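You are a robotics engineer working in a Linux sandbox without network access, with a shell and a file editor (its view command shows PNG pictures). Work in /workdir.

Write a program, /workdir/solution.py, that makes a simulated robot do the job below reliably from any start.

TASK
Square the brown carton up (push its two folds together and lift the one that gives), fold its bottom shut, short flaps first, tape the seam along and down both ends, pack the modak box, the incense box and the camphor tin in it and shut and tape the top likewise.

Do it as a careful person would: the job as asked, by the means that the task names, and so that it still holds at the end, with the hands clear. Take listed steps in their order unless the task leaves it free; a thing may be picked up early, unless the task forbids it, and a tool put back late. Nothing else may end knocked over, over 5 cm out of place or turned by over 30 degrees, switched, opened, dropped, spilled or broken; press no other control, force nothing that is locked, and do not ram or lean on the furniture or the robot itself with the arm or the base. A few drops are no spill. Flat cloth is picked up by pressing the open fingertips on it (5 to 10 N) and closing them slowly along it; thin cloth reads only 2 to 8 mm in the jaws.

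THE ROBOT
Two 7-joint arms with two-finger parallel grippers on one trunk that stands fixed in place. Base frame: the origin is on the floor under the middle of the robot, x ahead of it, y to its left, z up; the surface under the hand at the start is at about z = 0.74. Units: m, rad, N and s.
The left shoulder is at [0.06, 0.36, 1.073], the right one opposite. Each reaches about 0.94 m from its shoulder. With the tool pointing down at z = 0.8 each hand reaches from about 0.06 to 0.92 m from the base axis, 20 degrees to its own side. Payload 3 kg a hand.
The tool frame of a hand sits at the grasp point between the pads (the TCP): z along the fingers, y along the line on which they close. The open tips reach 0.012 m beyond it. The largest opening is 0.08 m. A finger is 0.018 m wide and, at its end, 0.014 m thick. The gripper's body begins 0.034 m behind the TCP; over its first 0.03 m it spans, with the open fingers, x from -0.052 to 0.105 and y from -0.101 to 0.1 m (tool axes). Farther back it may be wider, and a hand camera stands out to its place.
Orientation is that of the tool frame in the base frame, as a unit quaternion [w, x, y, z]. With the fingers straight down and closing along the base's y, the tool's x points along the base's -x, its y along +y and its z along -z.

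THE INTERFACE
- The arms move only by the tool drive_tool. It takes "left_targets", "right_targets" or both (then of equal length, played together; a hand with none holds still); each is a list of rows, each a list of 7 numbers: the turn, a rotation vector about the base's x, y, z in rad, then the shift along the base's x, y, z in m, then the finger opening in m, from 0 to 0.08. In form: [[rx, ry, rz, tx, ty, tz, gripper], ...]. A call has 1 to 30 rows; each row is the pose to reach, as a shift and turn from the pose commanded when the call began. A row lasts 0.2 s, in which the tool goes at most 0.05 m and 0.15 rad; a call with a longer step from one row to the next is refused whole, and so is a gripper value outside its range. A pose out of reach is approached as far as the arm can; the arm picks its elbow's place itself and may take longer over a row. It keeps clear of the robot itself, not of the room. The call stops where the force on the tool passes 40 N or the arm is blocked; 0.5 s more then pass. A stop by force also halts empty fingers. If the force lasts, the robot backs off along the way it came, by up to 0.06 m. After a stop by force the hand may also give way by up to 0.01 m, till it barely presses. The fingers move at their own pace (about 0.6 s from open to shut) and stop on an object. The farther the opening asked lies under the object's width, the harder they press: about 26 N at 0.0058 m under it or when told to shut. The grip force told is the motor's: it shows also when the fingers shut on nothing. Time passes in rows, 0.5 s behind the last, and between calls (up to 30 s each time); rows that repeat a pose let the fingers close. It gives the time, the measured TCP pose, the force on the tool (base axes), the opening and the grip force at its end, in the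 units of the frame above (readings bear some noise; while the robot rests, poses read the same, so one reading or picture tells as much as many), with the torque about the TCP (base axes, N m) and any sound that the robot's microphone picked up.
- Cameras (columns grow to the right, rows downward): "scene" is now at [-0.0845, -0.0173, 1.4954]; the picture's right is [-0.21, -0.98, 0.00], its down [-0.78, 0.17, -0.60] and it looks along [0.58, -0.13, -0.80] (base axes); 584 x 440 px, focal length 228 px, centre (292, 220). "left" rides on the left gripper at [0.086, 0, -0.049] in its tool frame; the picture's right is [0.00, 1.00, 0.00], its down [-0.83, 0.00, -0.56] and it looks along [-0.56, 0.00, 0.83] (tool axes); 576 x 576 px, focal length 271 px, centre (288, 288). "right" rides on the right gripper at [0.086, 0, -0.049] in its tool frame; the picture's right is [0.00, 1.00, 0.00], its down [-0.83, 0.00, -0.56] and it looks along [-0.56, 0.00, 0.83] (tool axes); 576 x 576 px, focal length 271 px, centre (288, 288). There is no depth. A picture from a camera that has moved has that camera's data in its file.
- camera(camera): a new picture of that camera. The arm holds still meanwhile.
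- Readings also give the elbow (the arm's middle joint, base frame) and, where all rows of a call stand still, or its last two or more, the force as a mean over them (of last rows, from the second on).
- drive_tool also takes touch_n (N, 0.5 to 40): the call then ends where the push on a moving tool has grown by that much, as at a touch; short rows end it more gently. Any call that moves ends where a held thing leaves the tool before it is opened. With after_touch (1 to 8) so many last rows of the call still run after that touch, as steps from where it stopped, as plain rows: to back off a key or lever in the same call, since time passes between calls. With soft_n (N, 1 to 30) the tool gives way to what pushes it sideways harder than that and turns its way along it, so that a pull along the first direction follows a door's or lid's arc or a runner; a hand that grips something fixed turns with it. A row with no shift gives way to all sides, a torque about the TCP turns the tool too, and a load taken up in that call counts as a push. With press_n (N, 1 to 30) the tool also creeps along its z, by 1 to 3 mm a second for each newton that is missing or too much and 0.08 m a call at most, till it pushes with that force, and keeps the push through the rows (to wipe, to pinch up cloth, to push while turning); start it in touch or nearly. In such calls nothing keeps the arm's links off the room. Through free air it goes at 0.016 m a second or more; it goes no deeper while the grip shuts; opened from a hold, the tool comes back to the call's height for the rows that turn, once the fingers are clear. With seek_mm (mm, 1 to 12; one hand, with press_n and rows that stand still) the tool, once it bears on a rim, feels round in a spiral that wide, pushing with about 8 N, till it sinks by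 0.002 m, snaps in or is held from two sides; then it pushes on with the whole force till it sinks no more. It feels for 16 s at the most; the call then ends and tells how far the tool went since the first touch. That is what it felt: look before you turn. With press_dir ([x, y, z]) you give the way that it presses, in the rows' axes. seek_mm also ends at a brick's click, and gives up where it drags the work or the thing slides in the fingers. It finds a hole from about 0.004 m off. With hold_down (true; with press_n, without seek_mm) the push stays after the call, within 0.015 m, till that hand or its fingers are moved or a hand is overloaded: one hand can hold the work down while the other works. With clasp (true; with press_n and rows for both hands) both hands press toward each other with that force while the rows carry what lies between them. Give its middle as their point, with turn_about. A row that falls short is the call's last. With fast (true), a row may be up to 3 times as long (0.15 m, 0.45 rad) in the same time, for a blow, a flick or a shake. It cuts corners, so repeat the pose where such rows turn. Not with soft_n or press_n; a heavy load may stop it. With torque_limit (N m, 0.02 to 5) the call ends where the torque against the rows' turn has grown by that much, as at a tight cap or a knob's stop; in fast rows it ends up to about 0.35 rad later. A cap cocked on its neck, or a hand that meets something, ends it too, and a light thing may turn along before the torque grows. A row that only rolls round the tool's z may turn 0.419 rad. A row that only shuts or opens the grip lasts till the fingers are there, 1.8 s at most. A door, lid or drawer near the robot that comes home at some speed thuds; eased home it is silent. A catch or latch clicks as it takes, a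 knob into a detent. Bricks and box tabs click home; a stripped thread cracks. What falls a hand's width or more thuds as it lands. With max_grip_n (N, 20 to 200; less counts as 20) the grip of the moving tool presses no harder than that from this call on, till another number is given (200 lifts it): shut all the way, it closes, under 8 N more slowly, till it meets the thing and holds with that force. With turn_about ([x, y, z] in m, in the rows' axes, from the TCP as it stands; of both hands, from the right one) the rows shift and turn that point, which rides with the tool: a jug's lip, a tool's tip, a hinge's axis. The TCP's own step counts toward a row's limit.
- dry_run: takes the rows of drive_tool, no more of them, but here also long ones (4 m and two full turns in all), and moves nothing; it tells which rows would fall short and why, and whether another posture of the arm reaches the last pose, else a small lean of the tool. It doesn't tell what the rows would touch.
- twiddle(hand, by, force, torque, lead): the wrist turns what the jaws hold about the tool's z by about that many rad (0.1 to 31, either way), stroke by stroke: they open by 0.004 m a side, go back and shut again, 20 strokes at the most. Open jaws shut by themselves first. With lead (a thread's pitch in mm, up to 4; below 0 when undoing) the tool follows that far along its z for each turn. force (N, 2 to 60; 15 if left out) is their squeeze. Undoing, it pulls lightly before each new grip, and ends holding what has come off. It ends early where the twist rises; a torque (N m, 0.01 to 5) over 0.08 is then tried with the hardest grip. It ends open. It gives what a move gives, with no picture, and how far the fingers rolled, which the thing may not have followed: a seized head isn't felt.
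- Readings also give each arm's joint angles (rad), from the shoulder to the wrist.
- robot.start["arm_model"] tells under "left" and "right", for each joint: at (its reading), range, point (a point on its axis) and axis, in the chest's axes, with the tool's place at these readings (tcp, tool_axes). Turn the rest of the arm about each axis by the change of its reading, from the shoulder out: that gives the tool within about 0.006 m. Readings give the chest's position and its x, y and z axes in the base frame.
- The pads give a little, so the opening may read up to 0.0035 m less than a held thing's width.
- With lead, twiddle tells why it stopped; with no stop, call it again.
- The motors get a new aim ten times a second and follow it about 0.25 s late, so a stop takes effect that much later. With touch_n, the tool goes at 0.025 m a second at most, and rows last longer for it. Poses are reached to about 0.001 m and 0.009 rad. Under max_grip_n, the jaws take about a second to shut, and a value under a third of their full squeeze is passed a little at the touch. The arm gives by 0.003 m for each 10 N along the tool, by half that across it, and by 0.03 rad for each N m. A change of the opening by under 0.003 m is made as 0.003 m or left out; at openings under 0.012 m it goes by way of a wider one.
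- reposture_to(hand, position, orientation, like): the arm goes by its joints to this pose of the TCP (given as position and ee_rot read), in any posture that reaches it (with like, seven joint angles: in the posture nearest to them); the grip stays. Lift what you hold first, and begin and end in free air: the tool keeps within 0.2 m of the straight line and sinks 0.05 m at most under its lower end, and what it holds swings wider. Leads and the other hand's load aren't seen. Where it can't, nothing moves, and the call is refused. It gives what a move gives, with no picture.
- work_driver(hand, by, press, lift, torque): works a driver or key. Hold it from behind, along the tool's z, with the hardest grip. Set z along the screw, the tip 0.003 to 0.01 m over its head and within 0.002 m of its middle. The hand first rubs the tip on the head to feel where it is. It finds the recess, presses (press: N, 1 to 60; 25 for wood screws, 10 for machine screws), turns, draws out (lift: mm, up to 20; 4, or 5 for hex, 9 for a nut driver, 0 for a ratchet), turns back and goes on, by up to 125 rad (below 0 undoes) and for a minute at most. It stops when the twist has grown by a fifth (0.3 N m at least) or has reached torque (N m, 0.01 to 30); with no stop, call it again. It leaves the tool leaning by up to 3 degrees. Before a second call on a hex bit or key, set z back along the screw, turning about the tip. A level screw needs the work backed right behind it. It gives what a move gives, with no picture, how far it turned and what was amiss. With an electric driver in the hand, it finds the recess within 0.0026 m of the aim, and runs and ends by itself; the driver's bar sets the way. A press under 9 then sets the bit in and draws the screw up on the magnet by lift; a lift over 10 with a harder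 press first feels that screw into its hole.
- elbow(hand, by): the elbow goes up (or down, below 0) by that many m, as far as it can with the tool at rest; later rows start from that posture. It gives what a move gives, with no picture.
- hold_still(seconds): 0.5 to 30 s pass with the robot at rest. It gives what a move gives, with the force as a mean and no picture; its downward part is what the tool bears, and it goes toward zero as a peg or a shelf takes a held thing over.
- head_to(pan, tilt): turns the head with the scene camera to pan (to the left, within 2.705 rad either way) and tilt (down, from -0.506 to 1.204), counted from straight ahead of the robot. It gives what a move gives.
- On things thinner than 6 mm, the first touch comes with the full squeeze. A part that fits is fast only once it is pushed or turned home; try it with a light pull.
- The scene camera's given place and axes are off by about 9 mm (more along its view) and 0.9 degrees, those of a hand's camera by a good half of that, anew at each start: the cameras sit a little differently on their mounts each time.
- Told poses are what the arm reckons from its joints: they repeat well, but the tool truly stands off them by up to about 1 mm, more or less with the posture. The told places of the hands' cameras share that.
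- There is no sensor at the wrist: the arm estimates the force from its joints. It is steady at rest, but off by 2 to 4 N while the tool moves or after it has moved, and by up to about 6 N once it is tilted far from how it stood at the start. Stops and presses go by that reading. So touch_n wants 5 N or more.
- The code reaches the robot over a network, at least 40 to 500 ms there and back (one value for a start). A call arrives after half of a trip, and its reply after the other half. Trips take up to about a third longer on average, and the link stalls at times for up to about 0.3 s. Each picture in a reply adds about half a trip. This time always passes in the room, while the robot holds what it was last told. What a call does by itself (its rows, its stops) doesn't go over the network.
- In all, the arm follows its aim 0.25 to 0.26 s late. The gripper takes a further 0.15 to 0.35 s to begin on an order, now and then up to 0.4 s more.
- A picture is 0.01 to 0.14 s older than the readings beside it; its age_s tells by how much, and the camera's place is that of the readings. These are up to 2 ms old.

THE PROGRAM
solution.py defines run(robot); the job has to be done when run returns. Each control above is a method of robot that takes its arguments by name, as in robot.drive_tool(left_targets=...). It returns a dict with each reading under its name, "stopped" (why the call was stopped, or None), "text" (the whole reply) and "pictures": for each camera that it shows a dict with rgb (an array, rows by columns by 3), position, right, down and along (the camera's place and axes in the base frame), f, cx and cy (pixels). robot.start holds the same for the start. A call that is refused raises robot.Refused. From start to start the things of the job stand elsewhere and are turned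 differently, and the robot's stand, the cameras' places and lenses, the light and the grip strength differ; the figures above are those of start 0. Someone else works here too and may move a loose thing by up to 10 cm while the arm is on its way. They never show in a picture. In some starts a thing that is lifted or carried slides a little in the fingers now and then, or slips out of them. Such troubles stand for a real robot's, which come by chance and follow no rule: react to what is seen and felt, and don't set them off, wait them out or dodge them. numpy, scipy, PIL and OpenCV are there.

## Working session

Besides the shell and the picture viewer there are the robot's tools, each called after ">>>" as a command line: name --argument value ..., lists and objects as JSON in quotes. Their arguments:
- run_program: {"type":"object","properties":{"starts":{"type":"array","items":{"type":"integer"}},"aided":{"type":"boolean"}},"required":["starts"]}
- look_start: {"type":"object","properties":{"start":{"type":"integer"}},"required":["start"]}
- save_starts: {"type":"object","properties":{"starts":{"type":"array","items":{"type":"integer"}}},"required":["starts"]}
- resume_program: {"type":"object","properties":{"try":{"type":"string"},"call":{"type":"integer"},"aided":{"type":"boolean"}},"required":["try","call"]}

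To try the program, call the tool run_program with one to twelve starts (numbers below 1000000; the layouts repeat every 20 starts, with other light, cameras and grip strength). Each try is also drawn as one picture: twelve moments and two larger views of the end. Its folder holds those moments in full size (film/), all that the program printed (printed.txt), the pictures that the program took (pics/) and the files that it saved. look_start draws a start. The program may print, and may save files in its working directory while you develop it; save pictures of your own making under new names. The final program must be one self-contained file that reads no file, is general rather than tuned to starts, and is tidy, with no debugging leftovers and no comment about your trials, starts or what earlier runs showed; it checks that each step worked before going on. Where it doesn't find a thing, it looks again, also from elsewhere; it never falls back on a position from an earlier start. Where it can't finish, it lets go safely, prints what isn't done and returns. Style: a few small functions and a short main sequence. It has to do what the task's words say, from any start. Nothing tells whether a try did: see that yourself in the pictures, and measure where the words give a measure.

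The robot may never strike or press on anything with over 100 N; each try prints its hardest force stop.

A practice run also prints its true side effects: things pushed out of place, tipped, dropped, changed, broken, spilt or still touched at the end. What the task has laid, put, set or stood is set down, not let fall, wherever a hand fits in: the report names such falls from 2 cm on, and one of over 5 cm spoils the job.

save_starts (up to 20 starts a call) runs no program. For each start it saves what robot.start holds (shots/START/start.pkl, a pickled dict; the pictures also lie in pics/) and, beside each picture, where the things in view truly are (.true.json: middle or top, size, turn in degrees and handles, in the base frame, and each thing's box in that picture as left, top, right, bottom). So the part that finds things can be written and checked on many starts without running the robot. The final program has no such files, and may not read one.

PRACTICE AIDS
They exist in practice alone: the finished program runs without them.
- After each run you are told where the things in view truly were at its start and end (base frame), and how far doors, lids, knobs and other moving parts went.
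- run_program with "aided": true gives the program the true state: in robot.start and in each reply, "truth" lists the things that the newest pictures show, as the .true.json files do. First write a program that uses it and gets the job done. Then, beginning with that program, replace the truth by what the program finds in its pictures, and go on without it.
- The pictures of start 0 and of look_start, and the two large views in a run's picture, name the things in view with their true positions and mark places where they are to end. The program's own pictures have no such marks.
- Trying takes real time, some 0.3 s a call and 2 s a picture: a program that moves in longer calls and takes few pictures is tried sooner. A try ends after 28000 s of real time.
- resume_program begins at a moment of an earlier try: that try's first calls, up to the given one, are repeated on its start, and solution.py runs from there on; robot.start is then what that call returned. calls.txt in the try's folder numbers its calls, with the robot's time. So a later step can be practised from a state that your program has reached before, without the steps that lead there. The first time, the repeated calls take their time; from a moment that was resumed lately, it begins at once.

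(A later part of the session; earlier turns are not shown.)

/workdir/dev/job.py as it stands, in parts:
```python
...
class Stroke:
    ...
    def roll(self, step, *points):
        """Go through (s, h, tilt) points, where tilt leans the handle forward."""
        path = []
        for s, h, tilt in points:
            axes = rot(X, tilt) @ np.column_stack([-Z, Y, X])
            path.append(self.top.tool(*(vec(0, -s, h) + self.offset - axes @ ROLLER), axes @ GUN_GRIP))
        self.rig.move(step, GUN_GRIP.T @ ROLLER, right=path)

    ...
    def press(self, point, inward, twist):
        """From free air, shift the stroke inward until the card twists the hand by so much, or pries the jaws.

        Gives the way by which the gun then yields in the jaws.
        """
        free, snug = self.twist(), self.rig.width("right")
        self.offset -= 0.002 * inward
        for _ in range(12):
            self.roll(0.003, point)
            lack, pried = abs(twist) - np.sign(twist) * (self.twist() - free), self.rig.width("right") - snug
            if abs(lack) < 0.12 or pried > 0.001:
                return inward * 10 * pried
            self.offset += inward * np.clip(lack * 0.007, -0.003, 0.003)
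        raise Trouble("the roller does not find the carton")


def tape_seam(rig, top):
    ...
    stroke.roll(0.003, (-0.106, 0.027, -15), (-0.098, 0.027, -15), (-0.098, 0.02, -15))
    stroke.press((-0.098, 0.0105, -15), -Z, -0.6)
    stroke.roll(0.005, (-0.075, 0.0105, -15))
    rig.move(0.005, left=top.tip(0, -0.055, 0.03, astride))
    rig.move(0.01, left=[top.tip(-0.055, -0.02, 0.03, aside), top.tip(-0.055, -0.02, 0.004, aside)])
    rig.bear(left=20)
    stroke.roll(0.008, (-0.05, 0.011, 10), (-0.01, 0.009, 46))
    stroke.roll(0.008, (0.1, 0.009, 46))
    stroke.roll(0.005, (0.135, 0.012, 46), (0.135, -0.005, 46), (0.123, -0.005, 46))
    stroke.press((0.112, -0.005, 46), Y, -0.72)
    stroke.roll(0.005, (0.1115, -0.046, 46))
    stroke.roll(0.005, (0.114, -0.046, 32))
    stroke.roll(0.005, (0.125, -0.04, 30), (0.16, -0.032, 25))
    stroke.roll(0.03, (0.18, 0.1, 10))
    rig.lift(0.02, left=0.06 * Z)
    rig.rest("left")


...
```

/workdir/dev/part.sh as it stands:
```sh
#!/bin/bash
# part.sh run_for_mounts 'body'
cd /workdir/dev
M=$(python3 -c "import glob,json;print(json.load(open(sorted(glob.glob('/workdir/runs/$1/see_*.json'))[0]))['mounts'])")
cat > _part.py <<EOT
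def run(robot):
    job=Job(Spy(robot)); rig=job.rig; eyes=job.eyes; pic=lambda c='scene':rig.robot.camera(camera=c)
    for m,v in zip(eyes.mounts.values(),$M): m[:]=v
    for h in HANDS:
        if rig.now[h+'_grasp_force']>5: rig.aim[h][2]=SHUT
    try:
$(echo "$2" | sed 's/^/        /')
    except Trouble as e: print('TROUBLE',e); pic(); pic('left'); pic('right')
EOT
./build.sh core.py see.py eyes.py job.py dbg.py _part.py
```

```bash
cd /workdir/dev; cat see.py eyes.py dbg.py tail.py lg.sh tl.sh
```

```text
# Per colour: its range of hues in degrees, and the saturation at which it counts in full.
COLOURS = {"card": (16, 100, 0.3), "red": (-25, 15, 0.45), "yellow": (37, 100, 0.4),
           "green": (105, 180, 0.45), "purple": (250, 330, 0.45), "tape": (18, 50, 0.62)}
CELL = 0.004
WORKSPACE = np.stack(np.meshgrid(np.arange(0.05, 0.95, CELL), np.arange(-0.95, 0.55, CELL)), -1)


def block(xs, ys, hs):
    return np.array([(x, y, h) for x in xs for y in ys for h in hs])


def drum(x, y, radius, hs):
    return np.array([(x + radius * cos(a), y + radius * sin(a), h) for a in range(0, 360, 15) for h in hs])


def lying_shape(angle):
    """The carton on its side with its short walls raised by the angle; flat, it is centred on the origin."""
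    heel, slope, parts = vec(0, 0.171, 0.002), rot(X, -angle), []
    for start, axes, length, wall in ((heel, np.eye(3), 0.202, 0.0495), (heel + 0.002 * Z, slope, 0.141, 0.0455),
                                      (heel - 0.202 * Y + 0.001 * Z, slope, 0.141, 0.0455),
                                      (heel - 0.141 * slope @ Y + 0.004 * Z, np.eye(3), 0.202, 0.0495)):
        parts += [start + block((-half, half), (inset - length, -inset), (-SKIN, SKIN)) @ axes.T
                  for half, inset in ((wall, 0), (0.119, 0.003))]
    return parts


def carton_shape(top, shear, *folds):
    """The standing carton; folds are the inward angles of the near, far, left and right flap on top."""
    parts = [block((-SHORT - SKIN, SHORT + SKIN), (-LONG - 0.001, LONG + 0.001), (top - 0.098, top - 0.002))]
    for inward, fold in zip((X, -X, -Y, Y), folds):
        out, half, inset = (SHORT, LONG - 0.004, 0) if inward[0] else (LONG, SHORT - 0.004, 0.003)
        for h, up, angle in ((top - inset, Z, fold), (top - 0.097 + inset, -Z, 0 if top > 0.15 else 90)):
            axes = [np.cross(Z, inward), inward * sin(angle) + up * cos(angle), inward * cos(angle) - up * sin(angle)]
            parts.append(h * Z - out * inward + block((-half, half), (0, FLAP), (-SKIN, SKIN)) @ axes)
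    return [part @ [vec(cos(shear), sin(shear), 0), Y, Z] for part in parts]


def gun_shape():
    """The tape gun's red parts, its handle and its hub, about the point where it is gripped."""
    return [block((-0.099, 0.032), (-0.011, 0.011), (0.03, 0.043)), drum(0.09, 0.027, 0.0375, (0.054, 0.055))]


def goods_shape(length, width, height):
    return [drum(0, 0, length / 2, (0, height)) if length == width else block((-length / 2, length / 2), (-width / 2, width / 2), (0, height))]


def placed(shape, x, y, yaw, *details):
    place = Place(x, y, yaw)
    return [place.origin + part @ place.axes.T for part in shape(*details)]


def fill(canvas, outlines):
    for pixels in outlines:
        cv2.fillConvexPoly(canvas, cv2.convexHull(np.int32(np.clip(pixels, -4000, 4000) * 16)), 1, shift=4)
    return canvas


def sample(image, pixels):
    pixels = np.float32(pixels).reshape(len(pixels), -1, 2)
    return cv2.remap(image, pixels, None, cv2.INTER_LINEAR, borderValue=np.nan)


class View:
    """A picture, balanced to the grey table, and its camera; `mount` corrects the camera's told pose."""

    def __init__(self, picture, mount):
        self.mount, self.position = mount, vec(*picture["position"])
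        self.axes = np.column_stack([picture[axis] for axis in ("right", "down", "along")])
        self.f, self.centre = picture["f"], vec(picture["cx"], picture["cy"])
        rgb = cv2.GaussianBlur(np.float32(picture["rgb"]) + 6, (0, 0), 0.6)
        table = block(np.arange(0.28, 0.66, 0.01), np.arange(-0.7, 0.3, 0.01), [TABLE])
        shades = cv2.remap(rgb, np.float32([self.project(table)]), None, cv2.INTER_NEAREST)[0]
        shades = shades[(shades.min(1) > 0.72 * shades.max(1)) & (shades.max(1) < 255)]
        cast = np.median(shades / shades.mean(1, keepdims=True), 0) if len(shades) > 20 else np.ones(3)
        self.hue, self.saturation, _ = cv2.split(cv2.cvtColor(np.float32(rgb / cast / 255), cv2.COLOR_RGB2HSV))

    def project(self, points):
        local = ((points - self.position) @ self.axes - self.mount[:3]) @ Rotation.from_rotvec(self.mount[3:]).as_matrix()
        return self.centre + self.f * local[..., :2] / np.maximum(local[..., 2:], 0.01)

    def amount(self, colour):
        """How much each pixel shows of a colour, from 0 to 1, with print on a face closed over."""
        low, high, full = COLOURS[colour]
        amount = np.float32(np.minimum(self.saturation / full, 1) * ((self.hue - low) % 360 < high - low))
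        outlines, _ = cv2.findContours(np.uint8(amount > 0.6), cv2.RETR_EXTERNAL, cv2.CHAIN_APPROX_SIMPLE)
        solid = cv2.drawContours(np.zeros_like(amount), outlines if colour in ("yellow", "green", "purple") else [], -1, 1, -1)
        return np.maximum(amount, cv2.erode(solid, None))

    def search(self, shape, colour, details, guess, yaws):
        """The heading and place at which the shape's image best covers the colour and stands out from its surroundings."""
        height = np.concatenate(shape(*details))[:, 2].mean() + TABLE
        plane = np.dstack([WORKSPACE, np.full(WORKSPACE.shape[:2], height)])
        seen = np.nan_to_num(np.clip(2 * sample(self.amount(colour), self.project(plane)) - 0.7, 0, 1))
        best = (-np.inf, guess.x, guess.y, guess.yaw)
        for yaw in yaws:
            parts = [part - self.position for part in placed(shape, guess.x, guess.y, yaw, *details)]
            flat = [(self.position + part * (height - self.position[2]) / part[:, 2:])[:, :2] for part in parts]
            body = fill(np.zeros((161, 161), np.float32), [(part - (guess.x, guess.y)) / CELL + 80 for part in flat])
            rim = cv2.dilate(body, np.ones((9, 9))) - body
            score = cv2.filter2D(seen, -1, body / body.sum() - 0.7 * rim / rim.sum(), borderType=cv2.BORDER_CONSTANT)
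            best = max(best, (score.max(), *WORKSPACE.reshape(-1, 2)[score.argmax()], yaw))
        return Place(*best[1:])

    def outline(self, parts):
        """Points on the outline of the parts' image, as weights of their corners, and the outward normals there."""
        pixels = [self.project(part) for part in parts]
        corners, weights, normals, first = np.concatenate(pixels), [], [], 0
        unit = np.eye(len(corners))
        for part in pixels:
            hull = cv2.convexHull(np.float32(part), returnPoints=False)[:, 0] + first
            for i, j in zip(hull, np.roll(hull, -1)):
                dx, dy = corners[j] - corners[i]
                count = int(min(np.hypot(dx, dy) / 5 + 0.8, 100))
                weights += [unit[i] + (unit[j] - unit[i]) * (k + 0.5) / count for k in range(count)]
                normals += [vec(dy, -dx) / max(np.hypot(dx, dy), 1e-6)] * count
            first += len(part)
        weights, normals = np.array(weights), np.array(normals)
        beyond = self.project(weights @ np.concatenate(parts)) + 2 * normals
        bare = sample(fill(np.zeros_like(self.hue), pixels), beyond)[:, 0] < 0.5
        return weights[bare], normals[bare]

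    def edges(self, parts, amount, reach):
        """For each outline point, the nearest pixel across the outline at which the colour ends."""
        weights, normals = self.outline(parts)
        points = weights @ np.concatenate(parts)
        if not len(points):
            return weights, normals, normals, np.zeros(0, bool)
        span = int(np.clip(reach * self.f / np.linalg.norm(points.mean(0) - self.position), 3, 40))
        steps = np.arange(-span - 3, span + 4)
        profile = sample(amount, self.project(points)[:, None] + steps[:, None] * normals[:, None])
        drop = np.nan_to_num(profile[:, :-4] + profile[:, 1:-3] - profile[:, 3:-1] - profile[:, 4:]) / 2
        at = (drop * (1 - 0.5 * np.abs(steps[2:-2]) / span))[:, 1:-1].argmax(1) + 1
        before, peak, after = (drop[np.arange(len(at)), at + k] for k in (-1, 0, 1))
        offset = steps[at + 2] + np.clip((after - before) / (2 * np.maximum(2 * peak - before - after, 0.01)), -1, 1)
        return weights, normals, self.project(points) + offset[:, None] * normals, peak > 0.25


def fit(views, shape, colour, start, slack, mounts=()):
    """Adjust place, heading and details, and any given mounts, until the shape's outline lies on the colour's edges.

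    Gives these values and the share of the outline that then lies on an edge.
    """
    count, amounts = len(start), [view.amount(colour) for view in views]
    values = start = np.concatenate([start, *mounts])

    def misses(values):
        for mount, part in zip(mounts, values[count:].reshape(-1, 6)):
            mount[:] = part
        corners = np.concatenate(placed(shape, *values[:count]))
        return np.concatenate([((view.project(weights @ corners) - targets) * normals).sum(1)[found]
                               for view, (weights, normals, targets, found) in zip(views, marks)])

    for reach, blur in ((0.03, 5), (0.02, 3), (0.01, 1.5), (0.005, 0.8), (0.004, 0.6)):
        marks = [view.edges(placed(shape, *values[:count]), amount, reach) for view, amount in zip(views, amounts)]
        values = least_squares(lambda v: np.concatenate([misses(v) / blur, 1.5 * (v - start) / slack]), values,
                               x_scale=slack, loss="soft_l1" if blur > 2 else "cauchy", max_nfev=15).x
    return values[:count], (np.abs(misses(values)) < 2.5).sum() / max(20, sum(len(mark[0]) for mark in marks))
CAMERA, SIGHT = vec(0.086, 0, -0.049), vec(-0.41, 0, 0.91)      # a hand's camera and its clear line of sight
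SLACK = vec(0.03, 0.03, 15)                                     # how far a place and a heading may be off
SIZES = {"modak box": (0.1, 0.055, 0.04), "incense box": (0.085, 0.045, 0.03), "camphor tin": (0.048, 0.048, 0.035)}

# Per thing: its shape, its colour and the headings that are tried for it.
KINDS = {"flat carton": (lambda: lying_shape(2), "card", range(-45, 46, 9)),
         "tape gun": (gun_shape, "red", range(-60, 61, 10)),
         "modak box": (lambda: goods_shape(*SIZES["modak box"]), "yellow", range(-170, 0, 20)),
         "incense box": (lambda: goods_shape(*SIZES["incense box"]), "purple", range(-170, 0, 20)),
         "camphor tin": (lambda: goods_shape(*SIZES["camphor tin"]), "green", [-90])}


def gaze(target, yaw, pitch, distance):
    """The hand's pose that has the target in clear view of its camera."""
    turn = rot(Z, yaw) @ rot(Y, pitch) @ down(0)
    return target - turn @ (CAMERA + distance * SIGHT), turn, OPEN


def refine(view, name, guess):
    """A thing's place near the guess, or None."""
    shape, colour, yaws = KINDS[name]
    (x, y, yaw), share = fit([view], shape, colour, vec(guess.x, guess.y, guess.yaw), SLACK)
    return Place(x, y, yaw if len(yaws) > 1 else guess.yaw) if share > 0.45 else None


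def pick_out(view, name):
    """A thing's place anywhere in the view, or None."""
    shape, colour, yaws = KINDS[name]
    return refine(view, name, view.search(shape, colour, (), view.search(shape, colour, (), Place(0.45, -0.15), yaws), yaws))


class Carton(Place):
    """The carton as fitted to views, starting from a state: the height of its top and its shape's details."""

    def __init__(self, views, guess, top, *details):
        shape = lying_shape if top == FLAT_TOP else lambda *details: carton_shape(top, *details)
        guess = guess or views[0].search(shape, "card", details, Place(0.45, -0.15), range(-60, 61, 8))
        values, self.share = fit(views, shape, "card", vec(guess.x, guess.y, guess.yaw, *details),
                                 vec(*SLACK, *[6] * len(details)))
        super().__init__(*values[:3])
        self.views, self.top, self.folds = views, top, values[4:]
        self.angle = values[3] + (0 if top == FLAT_TOP else 90)
        self.merit = self.share + 0.2 * (self.seam_taped() == (min(details[1:], default=0) == 90))

    def at(self, place):
        return self.gap(place) < 0.015 and abs(self.yaw - place.yaw) < 4

    def content(self, name):
        """The largest area that shows in a thing's colour through the carton's opening."""
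        rim, areas = self.origin + block((-SHORT, SHORT), (-LONG, LONG), [self.top]) @ self.axes.T, []
        for view in self.views[1:]:
            opening = fill(np.zeros_like(view.hue), [view.project(rim)])
            areas.append(((view.amount(KINDS[name][1]) > 0.9) * opening).sum() / opening.sum() * 4 * SHORT * LONG)
        return max(areas)

    def tape_at(self, y, h, views):
        """Whether the middle of the carton is there more saturated than the card beside it."""
        points = np.array([self.point(x, y, h) for x in (-0.045, -0.012, 0.012, 0.045)])
        shades = [sample(view.saturation, view.project(points))[:, 0] for view in views]
        return any(min(b - a, c - d) > 0.08 for a, b, c, d in shades)

    def seam_taped(self):
        return sum(self.tape_at(y, self.top, self.views[1:]) for y in np.linspace(-0.085, 0.085, 7)) >= 6

    def ends_taped(self):
        return all(self.tape_at(side * LONG, self.top - depth, [view])
                   for side, view in zip((1, -1), self.views[1:]) for depth in (0.02, 0.034))


class Eyes:
    """The three cameras, with the corrections of their mounts."""

    def __init__(self, rig):
        self.rig, self.mounts = rig, {camera: np.zeros(6) for camera in ("scene", *HANDS)}

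    def view(self, camera):
        return View(self.rig.robot.camera(camera=camera)["pictures"][camera], self.mounts[camera])

    def views(self):
        """Ever more views of the table: from the head, then from each hand."""
        yield self.view("scene")
        for hand, y, yaw in (("left", 0.1, -170), ("right", -0.45, 170), ("left", -0.15, -90), ("right", -0.2, 90)):
            self.rig.move(**{hand: gaze(vec(0.45, y, TABLE), yaw, 0, 0.45)})
            view = self.view(hand)
            self.rig.rest(hand)
            yield view

    def find(self, name):
        for view in self.views():
            place = pick_out(view, name)
            if place:
                return place
        raise Trouble(f"the {name} is nowhere to be seen")

    def calibrate(self):
        """Correct the cameras' mounts until views of the flat carton from all sides agree."""
        flat, views = self.find("flat carton"), [self.view("scene")]
        for hand, side in zip(HANDS, (1, -1)):
            for yaw, pitch, distance in ((20, 0, 0.24), (90, 0, 0.48), (170, 15, 0.24)):
                self.rig.move(**{hand: gaze(flat.origin, -side * yaw, pitch, distance)})
                views.append(self.view(hand))
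            self.rig.rest(hand)
        for mount in self.mounts.values():
            mount[:] = 0
        slack = np.concatenate([SLACK, *(size * vec(0.009, 0.009, 0.018, 0.016, 0.016, 0.016) for size in (1, 0.55, 0.55))])
        _, share = fit(views, *KINDS["flat carton"][:2], vec(flat.x, flat.y, flat.yaw), slack, list(self.mounts.values()))
        if share < 0.7:
            raise Trouble("the views of the flat carton do not agree")

    def close_in(self, hand, name, ahead, low):
        """Come down over a thing, looking on the way, until it proves to lie where it was last seen."""
        place = None
        self.rig.rest()
        for _ in range(4):
            place = place or self.find(name)
            self.rig.move(**{hand: place.tip(ahead, 0, 0.24, down(0), OPEN)})
            place = pick_out(self.view(hand), name)
            if not place:
                self.rig.rest(hand)
                continue
            self.rig.move(**{hand: [place.tip(ahead, 0, h, down(0)) for h in (0.2, low)]})
            seen = refine(self.view(hand), name, place)
            if seen and seen.gap(place) < 0.01:
                return seen
        raise Trouble(f"the {name} is not where it was seen")

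    def carton(self, guess, states):
        """Look at the carton from the head and over both its ends, and tell which of the states it is in."""
        for _ in range(3):
            self.rig.rest()
            self.rig.move(left=guess.tool(0, 0.15, 0.4, down(-90), OPEN), right=guess.tool(0, -0.15, 0.4, down(90), OPEN))
            views = [self.view(camera) for camera in self.mounts]
            found = [Carton(views, guess, *state) for state in states]
            if max(carton.share for carton in found) < 0.7:
                found = [max(carton, Carton(views, None, *state), key=lambda carton: carton.merit) for carton, state in zip(found, states)]
            guess = found[np.argmax([carton.merit + 0.03 * progress for progress, carton in enumerate(found)])]
            if guess.share > 0.6:
                return guess
        raise Trouble("the carton does not look as it should")
# ---------------- development layer ----------------
import json, functools, time
np.set_printoptions(precision=3, suppress=True, linewidth=220)
RNG = vec(2.86,1.73,2.86,3.04,2.86,3.12,2.08), vec(-2.86,-1.73,-2.86,.1,-2.86,-.58,-3.65)
SPY=[]; LOG=open('log.txt','w')
def note(*a):
    print(*a,file=LOG,flush=True)
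    if a[0]=='MISHAP': print(SPY[0].n,*[str(x)[:90] for x in a])
class Spy:
    def __init__(s, robot): s.r=robot; s.Refused=robot.Refused; s.start=robot.start; s.n=0; s.T={}; s.reset(); s.verbose=False; s.Q=np.eye(3); s.G=0; s.held={}; s.take(robot.start); SPY.append(s)
    def reset(s): s.F={h:0 for h in HANDS}; s.m={h:(9,0) for h in HANDS}; s.snd=[]
    def take(s, r):
        T=r.get('truth'); T=T.get('things') if isinstance(T,dict) else T
        s.fresh={t['name']:t for t in T or []}; s.T.update(s.fresh)
    def __getattr__(s, name):
        def f(**kw):
            s.n+=1
            try: r=getattr(s.r,name)(**kw)
            except s.Refused as e: note('  REFUSED',s.n,name,e); raise
            s.take(r)
            if name=='camera' and s.fresh: json.dump(s.fresh,open(f'truth_{s.n:03d}_{kw["camera"]}.json','w'))
            if 'left_position' in r:
                for h in HANDS:
                    s.F[h]=max(s.F[h],np.linalg.norm(r[h+'_contact_force'])); q=vec(*r[h+'_joint angles']); m=np.minimum(RNG[0]-q,q-RNG[1]); s.m[h]=min(s.m[h],(round(float(m.min()),2),int(m.argmin())+1))
                    w=r[h+'_gripper_width']
                    if w>.015 and r[h+'_grasp_force']>10:
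                        o=r[h+'_ee_rot']; R=Rotation.from_quat([*o[1:],o[0]]).as_matrix()
                        for k,t in s.fresh.items():
                            if 'carton' in k: continue
                            d=np.concatenate([R.T@(vec(*p)-r[h+'_position']) for p in [t['centre'],*t.get('handles',[])]])*1e3
                            if np.linalg.norm(d[:3])<(130 if 'gun' in k else 40) and (k not in s.held or np.abs(d-s.held[k]).max()>3): s.held[k]=d; note('  held',s.n,k,d.round(0),'w%.4f'%w)
                ex=[l for l in r['text'].split('\n') if not l.startswith(('clock','left_','right_','chest','head pan','left joints allow','right joints allow','stops so far','heard'))]
                s.snd+=[f'{s.n}:'+l[7:90].strip().replace('rip, ','r').replace('rip','r') for l in r['text'].split('\n') if l.startswith('heard')]
                s.G=max(s.G,r['right_grasp_force'])
                if name=='drive_tool':
                    note('   .' if not ex else '  !!',f'[{s.n}]',*[f"{h[0]} {vec(*r[h+'_position'])} F{(s.Q.T@vec(*r[h+'_contact_force'])).round(0)} T{(s.Q.T@vec(*r[h+'_ft_torque']))[0]:.2f} w{r[h+'_gripper_width']:.4f}" for h in HANDS],s.state()[:50],' | '.join(ex)[:260],*[l[7:] for l in r['text'].split('\n') if l.startswith('heard')])
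                    note('   q' if not ex else '  !q',*[np.round(r[h+'_joint angles'],2) for h in HANDS])
            return r
        return f
    def box(s):
        T=s.fresh; W={n.split()[2]:vec(*t['centre']) for n,t in T.items() if n.endswith(' wall')}
        if 'left' in W and 'right' in W:
            d=W['left']-W['right']; c=(W['left']+W['right'])/2; return c[0],c[1],c[2],np.degrees(np.arctan2(d[1],d[0]))%180-90
        if 'brown carton' in T and W:
            t=T['brown carton']; yaw=(t['yaw']+180)%180-90; c=vec(*t['centre']); o=[w for w in W.values()]
            c=c+np.sign((o[0]-c)@rot(Z,yaw)@X)*.072*rot(Z,yaw)@X
            return c[0],c[1],c[2],yaw
    def state(s):
        T=s.fresh; b=s.box()
        return ('(%.3f,%.3f,%.3f,%.0f) '%b if b else '')+' '.join(f"{''.join(w[0] for w in n.split()[2:])}={T[n]['now']:.0f}" for n in sorted(T) if 'now' in T[n] and abs(T[n]['now'])>4 and not n.endswith(('left wall','back wall')))
def traced(fn):
    @functools.wraps(fn)
    def g(rig,*a,**k):
        s=rig.robot; s.reset(); n=s.n; s.Q=next((p.axes for p in a if isinstance(p,Place)),np.eye(3))
        try: return fn(rig,*a,**k)
        finally:
            note(f"{fn.__name__[:9]} {n}-{s.n} F{s.F['left']:.0f}/{s.F['right']:.0f}",*[f'{h[0]}{s.m[h]}' for h in HANDS if s.m[h][0]<.15],*s.snd,*([f'G{s.G:.0f}'] if fn.__name__=='take_gun' else []))
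    return g
for _n in 'slide square_up stand_upturned set_square fold_short_flaps fold_long_flaps take_gun lay_gun tape_seam turn_over spread_long_flaps pack'.split(): globals()[_n]=traced(globals()[_n])
_fit=fit; _vi=View.__init__; _ec=Eyes.carton; _ci=Carton.__init__; ALT=[]
def _vinit(s,p,m): _vi(s,p,m); s.rgb=p['rgb']; s.n=SPY[0].n; s.truth=dict(SPY[0].fresh)
View.__init__=_vinit
def fit(views,shape,colour,start,slack,mounts=()):
    v,q=_fit(views,shape,colour,start,slack,mounts); t=''; T={k:x for w in views for k,x in w.truth.items()}
    n={'yellow':'modak box','purple':'incense box','green':'camphor tin','red':'red tape gun'}.get(colour)
    if n in T:
        x=T[n]; c=vec(*x['centre']) if colour!='red' else vec(*x['handles'][0])+.04*rot(Z,x['yaw'])@X
        t='err %.0f %.0f %.0f'%(*(v[:2]-c[:2])*1e3,(v[2]-x['yaw']+90)%180-90 if colour!='green' else 0)
    if len(views)!=3: note(f'  see {views[-1].n} {colour}{len(views)} {v[0]:.3f} {v[1]:.3f} {v[2]:.1f} q{q:.2f}',t,*[(m*[1e3,1e3,1e3,57.3,57.3,57.3]).round(1) for m in mounts])
    else: ALT.append((q,placed(shape,*v)))
    return v,q
def _carton(e,guess,states):
    ALT.clear(); s=SPY[0]; c=None
    try: c=_ec(e,guess,states); return c
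    finally:
        if c:
            s.fresh={k:x for w in c.views for k,x in w.truth.items()}; parts=[p for q,p in ALT if q==c.share][0]; ims=[]
            note(f'  box {s.n} {c.x:.3f} {c.y:.3f} {c.yaw:.1f} top{c.top} a{c.angle:.0f}',c.folds.round(0),'T'*c.seam_taped()+'E'*c.ends_taped(),'q',*['%.0f'%(100*q) for q,_ in ALT],s.state())
            for w in c.views:
                im=w.rgb.copy(); k,_,tt,f=w.edges(parts,w.amount('card'),.004); P=w.project(k@np.concatenate(parts))
                for p,a,g in zip(P,tt,f): cv2.circle(im,tuple(np.int32(p+.5)),1,(0,255,0) if g and np.linalg.norm(p-a)<1.5 else (0,0,255) if g else (255,0,0),-1)
                m=np.int32(np.clip(P.mean(0),150,(im.shape[1]-150,im.shape[0]-150))) if len(P) else (200,200); ims.append(im[m[1]-150:m[1]+150,m[0]-150:m[0]+150])
            cv2.imwrite(f'see_{s.n:03d}.png',np.hstack(ims)[...,::-1])
            json.dump(dict(place=[c.x,c.y,c.yaw],top=c.top,angle=c.angle,folds=c.folds.tolist(),mounts=[w.mount.tolist() for w in c.views],pos=[w.position.tolist() for w in c.views]),open(f'see_{s.n:03d}.json','w'))
        else: note('  box FAILED',s.n,*['%.0f'%(100*q) for q,_ in ALT])
Eyes.carton=_carton

def inspect(rig,top):
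    rig.move(left=top.tip(0,.15,.16,down(-90),OPEN),right=top.tip(0,-.15,.16,down(90),OPEN))
    rig.move(left=top.tip(0,.135,.03,rot(X,-12)@down(-90),OPEN),right=top.tip(0.02,-.135,.03,rot(X,5)@down(90),OPEN))
    rig.robot.camera(camera='left'); rig.robot.camera(camera='right')
_run=run
def run(robot):
    spy=Spy(robot); _run(spy); note('END',spy.n)
    for c in('scene','left','right'): spy.camera(camera=c)
#!/bin/bash
# lg.sh run_start [from regex]
grep -v '^   [.q]' /workdir/runs/$1/log.txt | sed -n "/${2:-.}/,\$p" | cut -c1-${3:-230}
#!/bin/bash
# tl.sh run regex : right hand trace
grep -E "^  ( \.|!!) \[($2)\]|^  held|^[a-zM]|^  box" /workdir/runs/$1/log.txt | sed -E 's/^ +(\.|!!) (\[[0-9]+\]) l \[[^]]*\] F(\[[^]]*\]) T[-0-9.]+ w[0-9.]+/\2 \3/; s/ [bflr][bt]f=[-0-9]*//g; s/ [bflr][bt]?f?=?$//; s/ +/ /g' | cut -c1-${3:-150}
```

```bash
cd /workdir/runs; ls | tail -12; ls 065_start26 065_start26/*/ | head -60; cat 065_start26/log.txt | cut -c1-260 | head -120; nproc; free -g
```

```text
058_start12
059_start12
061_start33
062_start12
062_start18
062_start31
063_start35
064_start20
064_start26
064_start32
064_start35
065_start26
065_start26:
calls.txt
film
film.png
log.txt
pics
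printed.txt
see_054.json
see_054.png
solution.py
truth_001_scene.json
truth_052_scene.json
truth_053_left.json
truth_054_right.json

065_start26/film/:
00_0s.png
01_25s.png
02_46s.png
03_68s.png
04_96s.png
05_114s.png
06_147s.png
07_175s.png
08_223s.png
09_270s.png
10_324s.png
11_371s.png

065_start26/pics/:
192_right.json
192_right.png
193_scene.json
193_scene.png
249_scene.json
249_scene.png
250_left.json
250_left.png
251_right.json
251_right.png
   . [2] l [0.42 0.2  1.08] F[-1.  0.  1.] T-0.01 w0.0799 r [ 0.384 -0.476  0.821] F[-2. -1.  2.] T0.33 w0.0599 (0.379,-0.170,0.859,-35) bbf=51 fbf=53 lbf=89 rbf= 
   q [ 0.46 -0.48 -0.04  2.53 -0.02  1.09 -0.61] [ 0.05  0.06 -0.23  2.89  0.84  0.08 -1.18]
   . [3] l [0.42 0.2  1.08] F[-1. -1.  2.] T0.22 w0.0799 r [ 0.385 -0.476  0.769] F[-1. -0.  2.] T0.28 w0.0599 (0.379,-0.170,0.859,-35) bbf=51 fbf=53 lbf=89 rbf= 
   q [ 0.46 -0.48 -0.04  2.53 -0.02  1.09 -0.61] [-0.04  0.29 -0.2   2.67  2.33  0.28 -2.7 ]
  held 4 red tape gun [-49.  17.  21.  38.  -0. -16.] w0.0219
   . [4] l [0.42 0.2  1.08] F[-2. -1.  2.] T0.22 w0.0799 r [ 0.384 -0.476  0.769] F[-1.  1.  2.] T0.34 w0.0219 (0.379,-0.170,0.859,-35) bbf=51 fbf=53 lbf=89 rbf= 
   q [ 0.46 -0.48 -0.04  2.53 -0.02  1.09 -0.61] [-0.05  0.29 -0.2   2.67  2.32  0.28 -2.69]
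   . [5] l [0.42 0.2  1.08] F[-2. -1.  1.] T0.21 w0.0799 r [ 0.453 -0.466  1.04 ] F[-2. -0. -5.] T-0.01 w0.0219 (0.379,-0.170,0.859,-35) bbf=51 fbf=53 lbf=89 rbf= 
   q [ 0.46 -0.48 -0.04  2.53 -0.02  1.09 -0.61] [-0.46 -0.4   0.19  2.56  0.08  0.98 -0.49]
take_gun 1-5 F3/5 G24
   . [6] l [ 0.314 -0.017  1.087] F[-0.  1.  1.] T-0.11 w0.0799 r [ 0.453 -0.465  1.041] F[-1. -1. -4.] T-0.06 w0.0219 (0.379,-0.170,0.859,-35) bbf=51 fbf=53 lbf=89 rbf= 
   q [ 0.94 -0.48  0.01  2.67  0.47  0.53 -0.82] [-0.45 -0.4   0.18  2.57  0.09  0.97 -0.5 ]
   . [7] l [ 0.314 -0.017  1.086] F[ 1. -0.  1.] T0.01 w0.0799 r [0.516 0.015 1.041] F[-2. -1. -3.] T0.07 w0.0219 (0.379,-0.170,0.859,-35) bbf=51 fbf=53 lbf=89 rbf= 
   q [ 0.94 -0.48  0.01  2.67  0.47  0.53 -0.82] [-0.02  0.64  0.54  1.53  0.65  1.74  1.21]
   . [8] l [ 0.348 -0.209  0.977] F[-0. -1.  1.] T0.22 w0.0799 r [0.516 0.016 1.042] F[-2.  0. -5.] T0.01 w0.0219 (0.379,-0.170,0.859,-35) bbf=51 fbf=53 lbf=89 rbf= 
   q [ 0.96  0.24  0.16  2.19  0.49  0.24 -0.75] [-0.02  0.64  0.55  1.52  0.65  1.74  1.22]
   . [9] l [ 0.349 -0.209  0.924] F[ 2. -0. 13.] T0.08 w0.0788 r [0.516 0.016 1.042] F[-1.  0. -5.] T0.01 w0.0219 (0.377,-0.169,0.859,-35) bbf=90 fbf=90 lbf=90 rbf= 
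   q [ 0.91  0.36  0.24  2.19  0.58  0.12 -0.86] [-0.02  0.64  0.55  1.52  0.65  1.74  1.22]
   . [10] l [ 0.349 -0.209  0.923] F[ 2. -1. 17.] T0.01 w0.0788 r [0.516 0.015 1.042] F[-1.  0. -5.] T0.02 w0.0219 (0.378,-0.169,0.859,-36) bbf=90 fbf=90 lbf=90 rbf= 
   q [ 0.9   0.36  0.25  2.19  0.58  0.11 -0.86] [-0.02  0.64  0.55  1.52  0.65  1.74  1.22]
   . [11] l [ 0.35  -0.209  0.923] F[ 1. -1. 20.] T-0.01 w0.0788 r [0.516 0.015 1.042] F[-1.  0. -5.] T-0.00 w0.0219 (0.378,-0.169,0.859,-35) bbf=90 fbf=90 lbf=90 rbf= 
   q [ 0.9   0.36  0.25  2.19  0.58  0.11 -0.86] [-0.02  0.64  0.55  1.52  0.65  1.74  1.22]
   . [12] l [ 0.35  -0.209  0.923] F[ 2. -1. 19.] T-0.00 w0.0788 r [ 0.502 -0.003  1.042] F[-2.  2. -4.] T-0.13 w0.0219 (0.378,-0.169,0.859,-35) bbf=90 fbf=90 lbf=90 rbf= 
   q [ 0.9   0.36  0.25  2.19  0.58  0.11 -0.86] [-0.05  0.58  0.54  1.62  0.66  1.74  1.18]
   . [13] l [ 0.35  -0.209  0.923] F[ 2. -1. 20.] T-0.02 w0.0788 r [ 0.495 -0.013  1.042] F[-1.  3. -5.] T0.43 w0.0219 (0.378,-0.169,0.859,-35) bbf=90 fbf=90 lbf=90 rbf= 
   q [ 0.9   0.36  0.25  2.19  0.58  0.11 -0.86] [-0.08  0.54  0.54  1.68  0.67  1.73  1.14]
   . [14] l [ 0.35  -0.209  0.923] F[ 2. -1. 20.] T-0.00 w0.0788 r [ 0.494 -0.015  1.042] F[-1.  3. -5.] T0.53 w0.0219 (0.378,-0.169,0.859,-35) bbf=90 fbf=90 lbf=90 rbf=  rip
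   q [ 0.9   0.36  0.25  2.19  0.58  0.11 -0.86] [-0.08  0.53  0.54  1.69  0.67  1.73  1.13]
   . [15] l [ 0.35  -0.209  0.923] F[ 2. -1. 20.] T-0.01 w0.0788 r [ 0.493 -0.017  1.043] F[-2.  4. -5.] T0.55 w0.0221 (0.378,-0.169,0.859,-35) bbf=90 fbf=90 lbf=90 rbf= 
   q [ 0.9   0.36  0.25  2.19  0.58  0.11 -0.86] [-0.08  0.52  0.54  1.7   0.67  1.73  1.13]
   . [16] l [ 0.35  -0.209  0.923] F[ 2. -1. 20.] T0.01 w0.0788 r [ 0.492 -0.017  1.043] F[-2.  4. -4.] T0.58 w0.0221 (0.378,-0.169,0.859,-35) bbf=90 fbf=90 lbf=90 rbf= 
   q [ 0.9   0.36  0.25  2.19  0.58  0.11 -0.86] [-0.08  0.52  0.54  1.7   0.67  1.73  1.13]
   . [17] l [ 0.35  -0.209  0.923] F[ 1. -1. 20.] T0.00 w0.0791 r [ 0.491 -0.019  1.043] F[-1.  4. -4.] T0.63 w0.0224 (0.378,-0.169,0.859,-35) bbf=90 fbf=90 lbf=90 rbf= 
   q [ 0.9   0.36  0.25  2.19  0.58  0.11 -0.86] [-0.09  0.51  0.54  1.71  0.67  1.72  1.12]
   . [18] l [ 0.35  -0.209  0.923] F[ 2. -1. 19.] T0.00 w0.0791 r [ 0.491 -0.019  1.043] F[-1.  4. -5.] T0.61 w0.0224 (0.378,-0.169,0.859,-35) bbf=90 fbf=90 lbf=90 rbf= 
   q [ 0.9   0.36  0.25  2.19  0.58  0.11 -0.86] [-0.09  0.51  0.54  1.71  0.67  1.73  1.12]
   . [19] l [ 0.35  -0.209  0.923] F[ 2. -1. 19.] T-0.00 w0.0791 r [ 0.49  -0.02   1.042] F[-2.  4. -3.] T0.69 w0.0227 (0.378,-0.169,0.859,-35) bbf=90 fbf=90 lbf=90 rbf= 
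   q [ 0.9   0.36  0.25  2.19  0.58  0.11 -0.86] [-0.09  0.51  0.54  1.71  0.68  1.73  1.12]
  held 20 red tape gun [-48.  21.  23.  36.  -2. -15.] w0.0230
   . [20] l [ 0.35  -0.209  0.923] F[ 2. -1. 20.] T-0.02 w0.0791 r [ 0.488 -0.022  1.093] F[-1.  3. -3.] T0.72 w0.0230 (0.378,-0.169,0.859,-35) bbf=90 fbf=90 lbf=90 rbf=  rip
   q [ 0.9   0.36  0.25  2.19  0.58  0.11 -0.86] [-0.1   0.44  0.55  1.68  0.71  1.8   1.18]
   . [21] l [ 0.35  -0.209  0.923] F[ 2. -2. 20.] T0.02 w0.0791 r [ 0.489 -0.022  1.107] F[-1. -0. -4.] T0.10 w0.0219 (0.378,-0.169,0.859,-35) bbf=90 fbf=90 lbf=90 rbf= 
   q [ 0.9   0.36  0.25  2.19  0.58  0.11 -0.86] [-0.1   0.44  0.55  1.65  0.71  1.84  1.22]
  held 22 red tape gun [-50.  17.  23.  36.  -1. -15.] w0.0219
   . [22] l [ 0.35  -0.209  0.923] F[ 2. -1. 19.] T-0.02 w0.0791 r [ 0.489 -0.021  1.1  ] F[-1.  0.  0.] T-0.13 w0.0219 (0.378,-0.169,0.859,-35) bbf=90 fbf=90 lbf=90 rbf=  rip
   q [ 0.9   0.36  0.25  2.19  0.58  0.11 -0.86] [-0.1   0.45  0.55  1.65  0.71  1.83  1.22]
   . [23] l [ 0.35  -0.209  0.923] F[ 2. -1. 19.] T-0.02 w0.0791 r [ 0.489 -0.021  1.099] F[-1.  1.  4.] T-0.49 w0.0219 (0.378,-0.169,0.859,-35) bbf=90 fbf=90 lbf=90 rbf= 
   q [ 0.9   0.36  0.25  2.19  0.58  0.11 -0.86] [-0.1   0.45  0.55  1.65  0.71  1.83  1.22]
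   . [24] l [ 0.35  -0.209  0.923] F[ 2. -1. 19.] T-0.02 w0.0791 r [ 0.476 -0.039  1.099] F[-2.  0.  3.] T-0.44 w0.0219 (0.378,-0.169,0.859,-35) bbf=90 fbf=90 lbf=90 rbf=  rip
   q [ 0.9   0.36  0.26  2.19  0.58  0.11 -0.86] [-0.13  0.39  0.54  1.73  0.71  1.84  1.18]
   . [25] l [ 0.348 -0.208  0.947] F[ 1. -0. -1.] T-0.08 w0.0799 r [ 0.475 -0.04   1.099] F[-2. -1.  5.] T-0.59 w0.0219 (0.378,-0.169,0.859,-36) bbf=90 fbf=90 lbf=90 rbf= 
   q [ 0.93  0.3   0.21  2.2   0.53  0.18 -0.8 ] [-0.13  0.39  0.54  1.73  0.71  1.84  1.18]
   . [26] l [ 0.32  -0.15   0.923] F[ 1.  1. 11.] T0.13 w0.0799 r [ 0.475 -0.04   1.099] F[-1.  0.  3.] T-0.58 w0.0219 (0.378,-0.169,0.859,-35) bbf=90 fbf=90 lbf=90 rbf= 
   q [ 2.21  0.45 -1.    2.46  0.33 -0.06  0.39] [-0.13  0.39  0.54  1.73  0.71  1.84  1.18]
   . [27] l [ 0.321 -0.15   0.923] F[-2.  2. 17.] T0.20 w0.0799 r [ 0.475 -0.04   1.099] F[-0. -0.  3.] T-0.62 w0.0219 (0.379,-0.170,0.859,-35) bbf=90 fbf=90 lbf=90 rbf= 
   q [ 2.21  0.45 -1.    2.45  0.33 -0.06  0.39] [-0.13  0.39  0.54  1.73  0.71  1.84  1.18]
   . [28] l [ 0.321 -0.15   0.923] F[-2.  2. 18.] T0.20 w0.0799 r [ 0.341 -0.227  1.093] F[-1. -0.  6.] T0.47 w0.0219 (0.379,-0.170,0.859,-35) bbf=90 fbf=90 lbf=90 rbf=  rip, rip, rip
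   q [ 2.21  0.45 -1.    2.45  0.33 -0.06  0.39] [-0.45 -0.26  0.33  2.48  0.83  1.97 -0.14]
   . [29] l [ 0.321 -0.15   0.923] F[-1.  1. 18.] T0.18 w0.0799 r [ 0.32  -0.255  1.077] F[0. 1. 2.] T0.57 w0.0219 (0.379,-0.170,0.859,-35) bbf=90 fbf=90 lbf=90 rbf=  rip
   q [ 2.21  0.45 -1.    2.45  0.33 -0.06  0.39] [-0.47 -0.28  0.26  2.57  0.78  1.98 -0.34]
   . [30] l [ 0.321 -0.15   0.923] F[-1.  1. 17.] T0.20 w0.0799 r [ 0.256 -0.344  1.077] F[0. 0. 3.] T0.57 w0.0221 (0.379,-0.170,0.859,-35) bbf=90 fbf=90 lbf=90 rbf=  rip, rip
   q [ 2.21  0.45 -1.    2.45  0.33 -0.06  0.39] [-0.58 -0.36  0.09  2.63  0.5   2.09 -0.5 ]
   . [31] l [ 0.321 -0.15   0.923] F[-1.  1. 17.] T0.20 w0.0799 r [ 0.242 -0.363  1.061] F[-1. -2. -4.] T-0.25 w0.0219 (0.379,-0.170,0.859,-35) bbf=90 fbf=90 lbf=90 rbf= 
   q [ 2.21  0.45 -1.    2.45  0.33 -0.06  0.39] [-0.59 -0.34  0.05  2.66  0.43  2.07 -0.54]
   . [32] l [ 0.321 -0.15   0.923] F[-1.  1. 17.] T0.19 w0.0799 r [ 0.247 -0.356  1.062] F[-0. -4. -4.] T-0.72 w0.0221 (0.379,-0.170,0.859,-35) bbf=90 fbf=90 lbf=90 rbf= 
   q [ 2.21  0.45 -1.    2.45  0.33 -0.06  0.39] [-0.58 -0.34  0.06  2.65  0.45  2.06 -0.51]
   . [33] l [ 0.321 -0.15   0.923] F[-1.  1. 17.] T0.18 w0.0799 r [ 0.248 -0.355  1.062] F[-1. -4. -3.] T-0.75 w0.0224 (0.379,-0.170,0.859,-35) bbf=90 fbf=90 lbf=90 rbf= 
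   q [ 2.21  0.45 -1.    2.45  0.33 -0.06  0.39] [-0.58 -0.34  0.07  2.65  0.45  2.06 -0.51]
   . [34] l [ 0.321 -0.15   0.923] F[-1.  1. 17.] T0.18 w0.0799 r [ 0.249 -0.353  1.062] F[ 0. -5. -4.] T-0.69 w0.0227 (0.379,-0.170,0.859,-35) bbf=90 fbf=90 lbf=90 rbf= 
   q [ 2.21  0.45 -1.    2.45  0.33 -0.06  0.39] [-0.58 -0.34  0.07  2.65  0.46  2.06 -0.5 ]
  held 35 red tape gun [-51.  14.  21.  36.   2. -15.] w0.0227
   . [35] l [ 0.321 -0.15   0.923] F[-1.  1. 17.] T0.18 w0.0799 r [ 0.249 -0.352  1.062] F[-0. -5. -3.] T-0.74 w0.0227 (0.379,-0.170,0.859,-35) bbf=90 fbf=90 lbf=90 rbf= 
   q [ 2.21  0.45 -1.    2.45  0.33 -0.06  0.39] [-0.58 -0.34  0.07  2.65  0.46  2.06 -0.5 ]
   . [36] l [ 0.321 -0.15   0.923] F[-0.  1. 17.] T0.20 w0.0799 r [ 0.251 -0.351  1.062] F[-0. -5. -4.] T-0.76 w0.0230 (0.379,-0.170,0.859,-35) bbf=90 fbf=90 lbf=90 rbf= 
   q [ 2.21  0.45 -1.    2.45  0.33 -0.06  0.39] [-0.57 -0.34  0.07  2.65  0.47  2.05 -0.5 ]
   . [37] l [ 0.321 -0.15   0.923] F[-0.  2. 17.] T0.16 w0.0799 r [ 0.252 -0.35   1.021] F[-1. -6. -1.] T-0.75 w0.0232 (0.379,-0.170,0.859,-35) bbf=90 fbf=90 lbf=90 rbf=  snap, rip, snap
   q [ 2.21  0.45 -1.    2.45  0.33 -0.06  0.39] [-0.56 -0.25  0.08  2.69  0.46  1.93 -0.55]
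   . [38] l [ 0.321 -0.15   0.923] F[-1.  2. 17.] T0.16 w0.0799 r [ 0.273 -0.319  1.045] F[  0. -11.   4.] T-0.65 w0.0235 (0.379,-0.169,0.859,-35) bbf=90 fbf=90 lbf=90 rbf= 
   q [ 2.21  0.45 -1.    2.46  0.33 -0.06  0.39] [-0.55 -0.3   0.21  2.63  0.53  1.97 -0.25]
   . [39] l [ 0.321 -0.15   0.923] F[-1.  1. 17.] T0.18 w0.0799 r [ 0.261 -0.336  1.066] F[-0.  1. -4.] T-0.23 w0.0235 (0.379,-0.169,0.859,-35) bbf=90 fbf=90 lbf=90 rbf= 
   q [ 2.21  0.45 -1.    2.45  0.33 -0.06  0.39] [-0.58 -0.36  0.19  2.62  0.46  2.04 -0.16]
   . [40] l [ 0.321 -0.15   0.923] F[-1.  1. 17.] T0.25 w0.0799 r [ 0.28  -0.31   1.205] F[-1. -0. -5.] T-0.18 w0.0221 (0.379,-0.169,0.859,-35) bbf=90 fbf=90 lbf=90 rbf= 
   q [ 2.21  0.45 -1.    2.45  0.33 -0.06  0.39] [-0.56 -0.47  0.23  2.32  0.55  2.38  0.26]
   . [41] l [ 0.32  -0.149  0.977] F[-2. -3. -0.] T0.13 w0.0799 r [ 0.28  -0.311  1.205] F[-1. -1. -6.] T-0.18 w0.0219 (0.379,-0.169,0.859,-36) bbf=90 fbf=90 lbf=90 rbf= 
   q [ 2.51  0.42 -1.31  2.45  0.37  0.08  0.33] [-0.56 -0.47  0.23  2.32  0.55  2.38  0.26]
   . [42] l [ 0.32  -0.15   1.051] F[ 2. -1.  2.] T0.12 w0.0799 r [ 0.28  -0.311  1.205] F[-0. -1. -6.] T-0.21 w0.0219 (0.379,-0.169,0.859,-36) bbf=90 fbf=90 lbf=90 rbf= 
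   q [ 2.85  0.44 -1.7   2.41  0.35  0.28  0.31] [-0.56 -0.47  0.23  2.32  0.55  2.38  0.26]
tape_seam 5-43 F20/12 l(0.01, 1) 14:r 20:r 22:r 24:r 28:rrr 29:r 30:rr 37:snap, rsnap
  held 44 red tape gun [-49.  17.  27.  33.  -0. -17.] w0.0219
   . [44] l [0.42 0.2  1.08] F[-2. -2. -0.] T0.25 w0.0799 r [ 0.395 -0.475  0.786] F[-0.  1. -2.] T0.10 w0.0219 (0.379,-0.169,0.859,-36) bbf=90 fbf=90 lbf=90 rbf= 
   q [ 0.49 -0.48 -0.06  2.53 -0.03  1.09 -0.6 ] [ 0.01  0.24 -0.23  2.68  2.25  0.25 -2.59]
  held 45 red tape gun [-51.  18.  23.  34.   1. -14.] w0.0219
   . [45] l [0.42 0.2  1.08] F[-1. -2. -0.] T0.30 w0.0799 r [ 0.384 -0.477  0.771] F[-1.  0. -2.] T0.18 w0.0219 (0.379,-0.169,0.859,-36) bbf=90 fbf=90 lbf=90 rbf= 
   q [ 0.49 -0.48 -0.06  2.53 -0.03  1.09 -0.6 ] [ 0.02  0.29 -0.26  2.68  2.31  0.3  -2.67]
   . [46] l [0.42 0.2  1.08] F[-2. -3. -0.] T0.31 w0.0799 r [ 0.384 -0.477  0.77 ] F[-0.  0.  0.] T0.26 w0.0599 (0.379,-0.169,0.859,-36) bbf=90 fbf=90 lbf=90 rbf= 
   q [ 0.49 -0.48 -0.06  2.53 -0.03  1.09 -0.6 ] [ 0.01  0.29 -0.25  2.68  2.3   0.29 -2.66]
   . [47] l [0.42 0.2  1.08] F[-2. -0.  0.] T0.01 w0.0799 r [ 0.413 -0.471  0.98 ] F[-1.  0. -0.] T0.02 w0.0599 (0.379,-0.169,0.859,-36) bbf=90 fbf=90 lbf=90 rbf= 
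   q [ 0.48 -0.48 -0.06  2.53 -0.03  1.09 -0.6 ] [-0.18 -0.41 -0.13  2.75 -0.07  0.8  -0.41]
lay_gun 43-47 F3/2
   . [48] l [0.42 0.2  1.08] F[-2. -1. -1.] T0.03 w0.0799 r [ 0.413 -0.471  1.05 ] F[-2.  0. -2.] T0.08 w0.0599 (0.379,-0.169,0.859,-36) bbf=90 fbf=90 lbf=90 rbf= 
   q [ 0.49 -0.48 -0.06  2.53 -0.03  1.09 -0.6 ] [-0.18 -0.53 -0.12  2.65 -0.07  1.02 -0.41]
   . [51] l [ 0.47  -0.048  1.14 ] F[-0. -2.  1.] T0.17 w0.0799 r [ 0.294 -0.29   1.14 ] F[-0. -1. -2.] T0.23 w0.0799 (0.379,-0.169,0.859,-36) bbf=90 fbf=90 lbf=90 rbf= 
   q [ 0.73  0.06  0.05  1.82 -0.    1.27 -1.41] [ 0.07 -1.07  0.15  2.72  0.13  1.49 -0.81]
  box 54 0.380 -0.168 -35.8 top0.167 a87 [82. 84. 85. 83.] TE q 94 94 (0.379,-0.169,0.859,-36) bbf=90 fbf=90 lbf=90 rbf=90 rw=87
2
               total        used        free      shared  buff/cache   available
Mem:               3           0           3           0           0           3
Swap:              0           0           0
```

```bash
cd /workdir/dev; python3 - <<'E'
s=open('job.py').read()
s=s.replace("""            if abs(lack) < 0.12 or pried > 0.001:
                return inward * 10 * pried""","""            if abs(lack) < 0.12 or pried > 0.0004:
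                return inward * 10 * pried""")
s=s.replace("""    stroke.roll(0.005, (0.135, 0.012, 46), (0.135, -0.005, 46), (0.123, -0.005, 46))
    stroke.press((0.112, -0.005, 46), Y, -0.72)
    stroke.roll(0.005, (0.1115, -0.046, 46))
    stroke.roll(0.005, (0.114, -0.046, 32))
""","""    stroke.roll(0.005, (0.135, 0.012, 46), (0.135, -0.005, 48), (0.123, -0.005, 48))
    stroke.press((0.112, -0.005, 48), Y, -0.72)
    stroke.roll(0.005, (0.1115, -0.046, 48))
    stroke.roll(0.005, (0.114, -0.046, 32))
""")
open('job.py','w').write(s)
E
cat _part.py
```

```text
def run(robot):
    job=Job(Spy(robot)); rig=job.rig; eyes=job.eyes; pic=lambda c='scene':rig.robot.camera(camera=c)
    for m,v in zip(eyes.mounts.values(),[[0.0011735686098706354, -0.008239094177529091, -0.0029422149108128794, -0.01514767359555078, 0.006370988262455995, 0.008282556557191277], [0.00198259760389781, 0.006073480751789796, 0.0032612838834458007, 0.004186420454067105, -0.0032361595487633366, 0.005853567204194913], [-0.0018249091753960412, -5.528986662875784e-07, 0.0010645931875201248, -0.006904418749331255, 0.005137223950718791, 0.0022194453087586567]]): m[:]=v
    for h in HANDS:
        if rig.now[h+'_grasp_force']>5: rig.aim[h][2]=SHUT
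    try:
        pic(); box=Place(.382,-.169,-35.9); gun=Place(.384,-.476,9.4)
        take_gun(rig,gun); tape_seam(rig,box.raised(UPTURNED_TOP)); lay_gun(rig,gun); eyes.carton(box,BOTTOM[3:])
    except Trouble as e: print('TROUBLE',e); pic(); pic('left'); pic('right')
```

```bash
cd /workdir/dev; ./part.sh 064_start26 'pic(); box=Place(.382,-.169,-35.9); gun=Place(.384,-.476,9.4)
take_gun(rig,gun); tape_seam(rig,box.raised(UPTURNED_TOP)); lay_gun(rig,gun); eyes.carton(box,BOTTOM[3:])'
```

```text
(no output)
```

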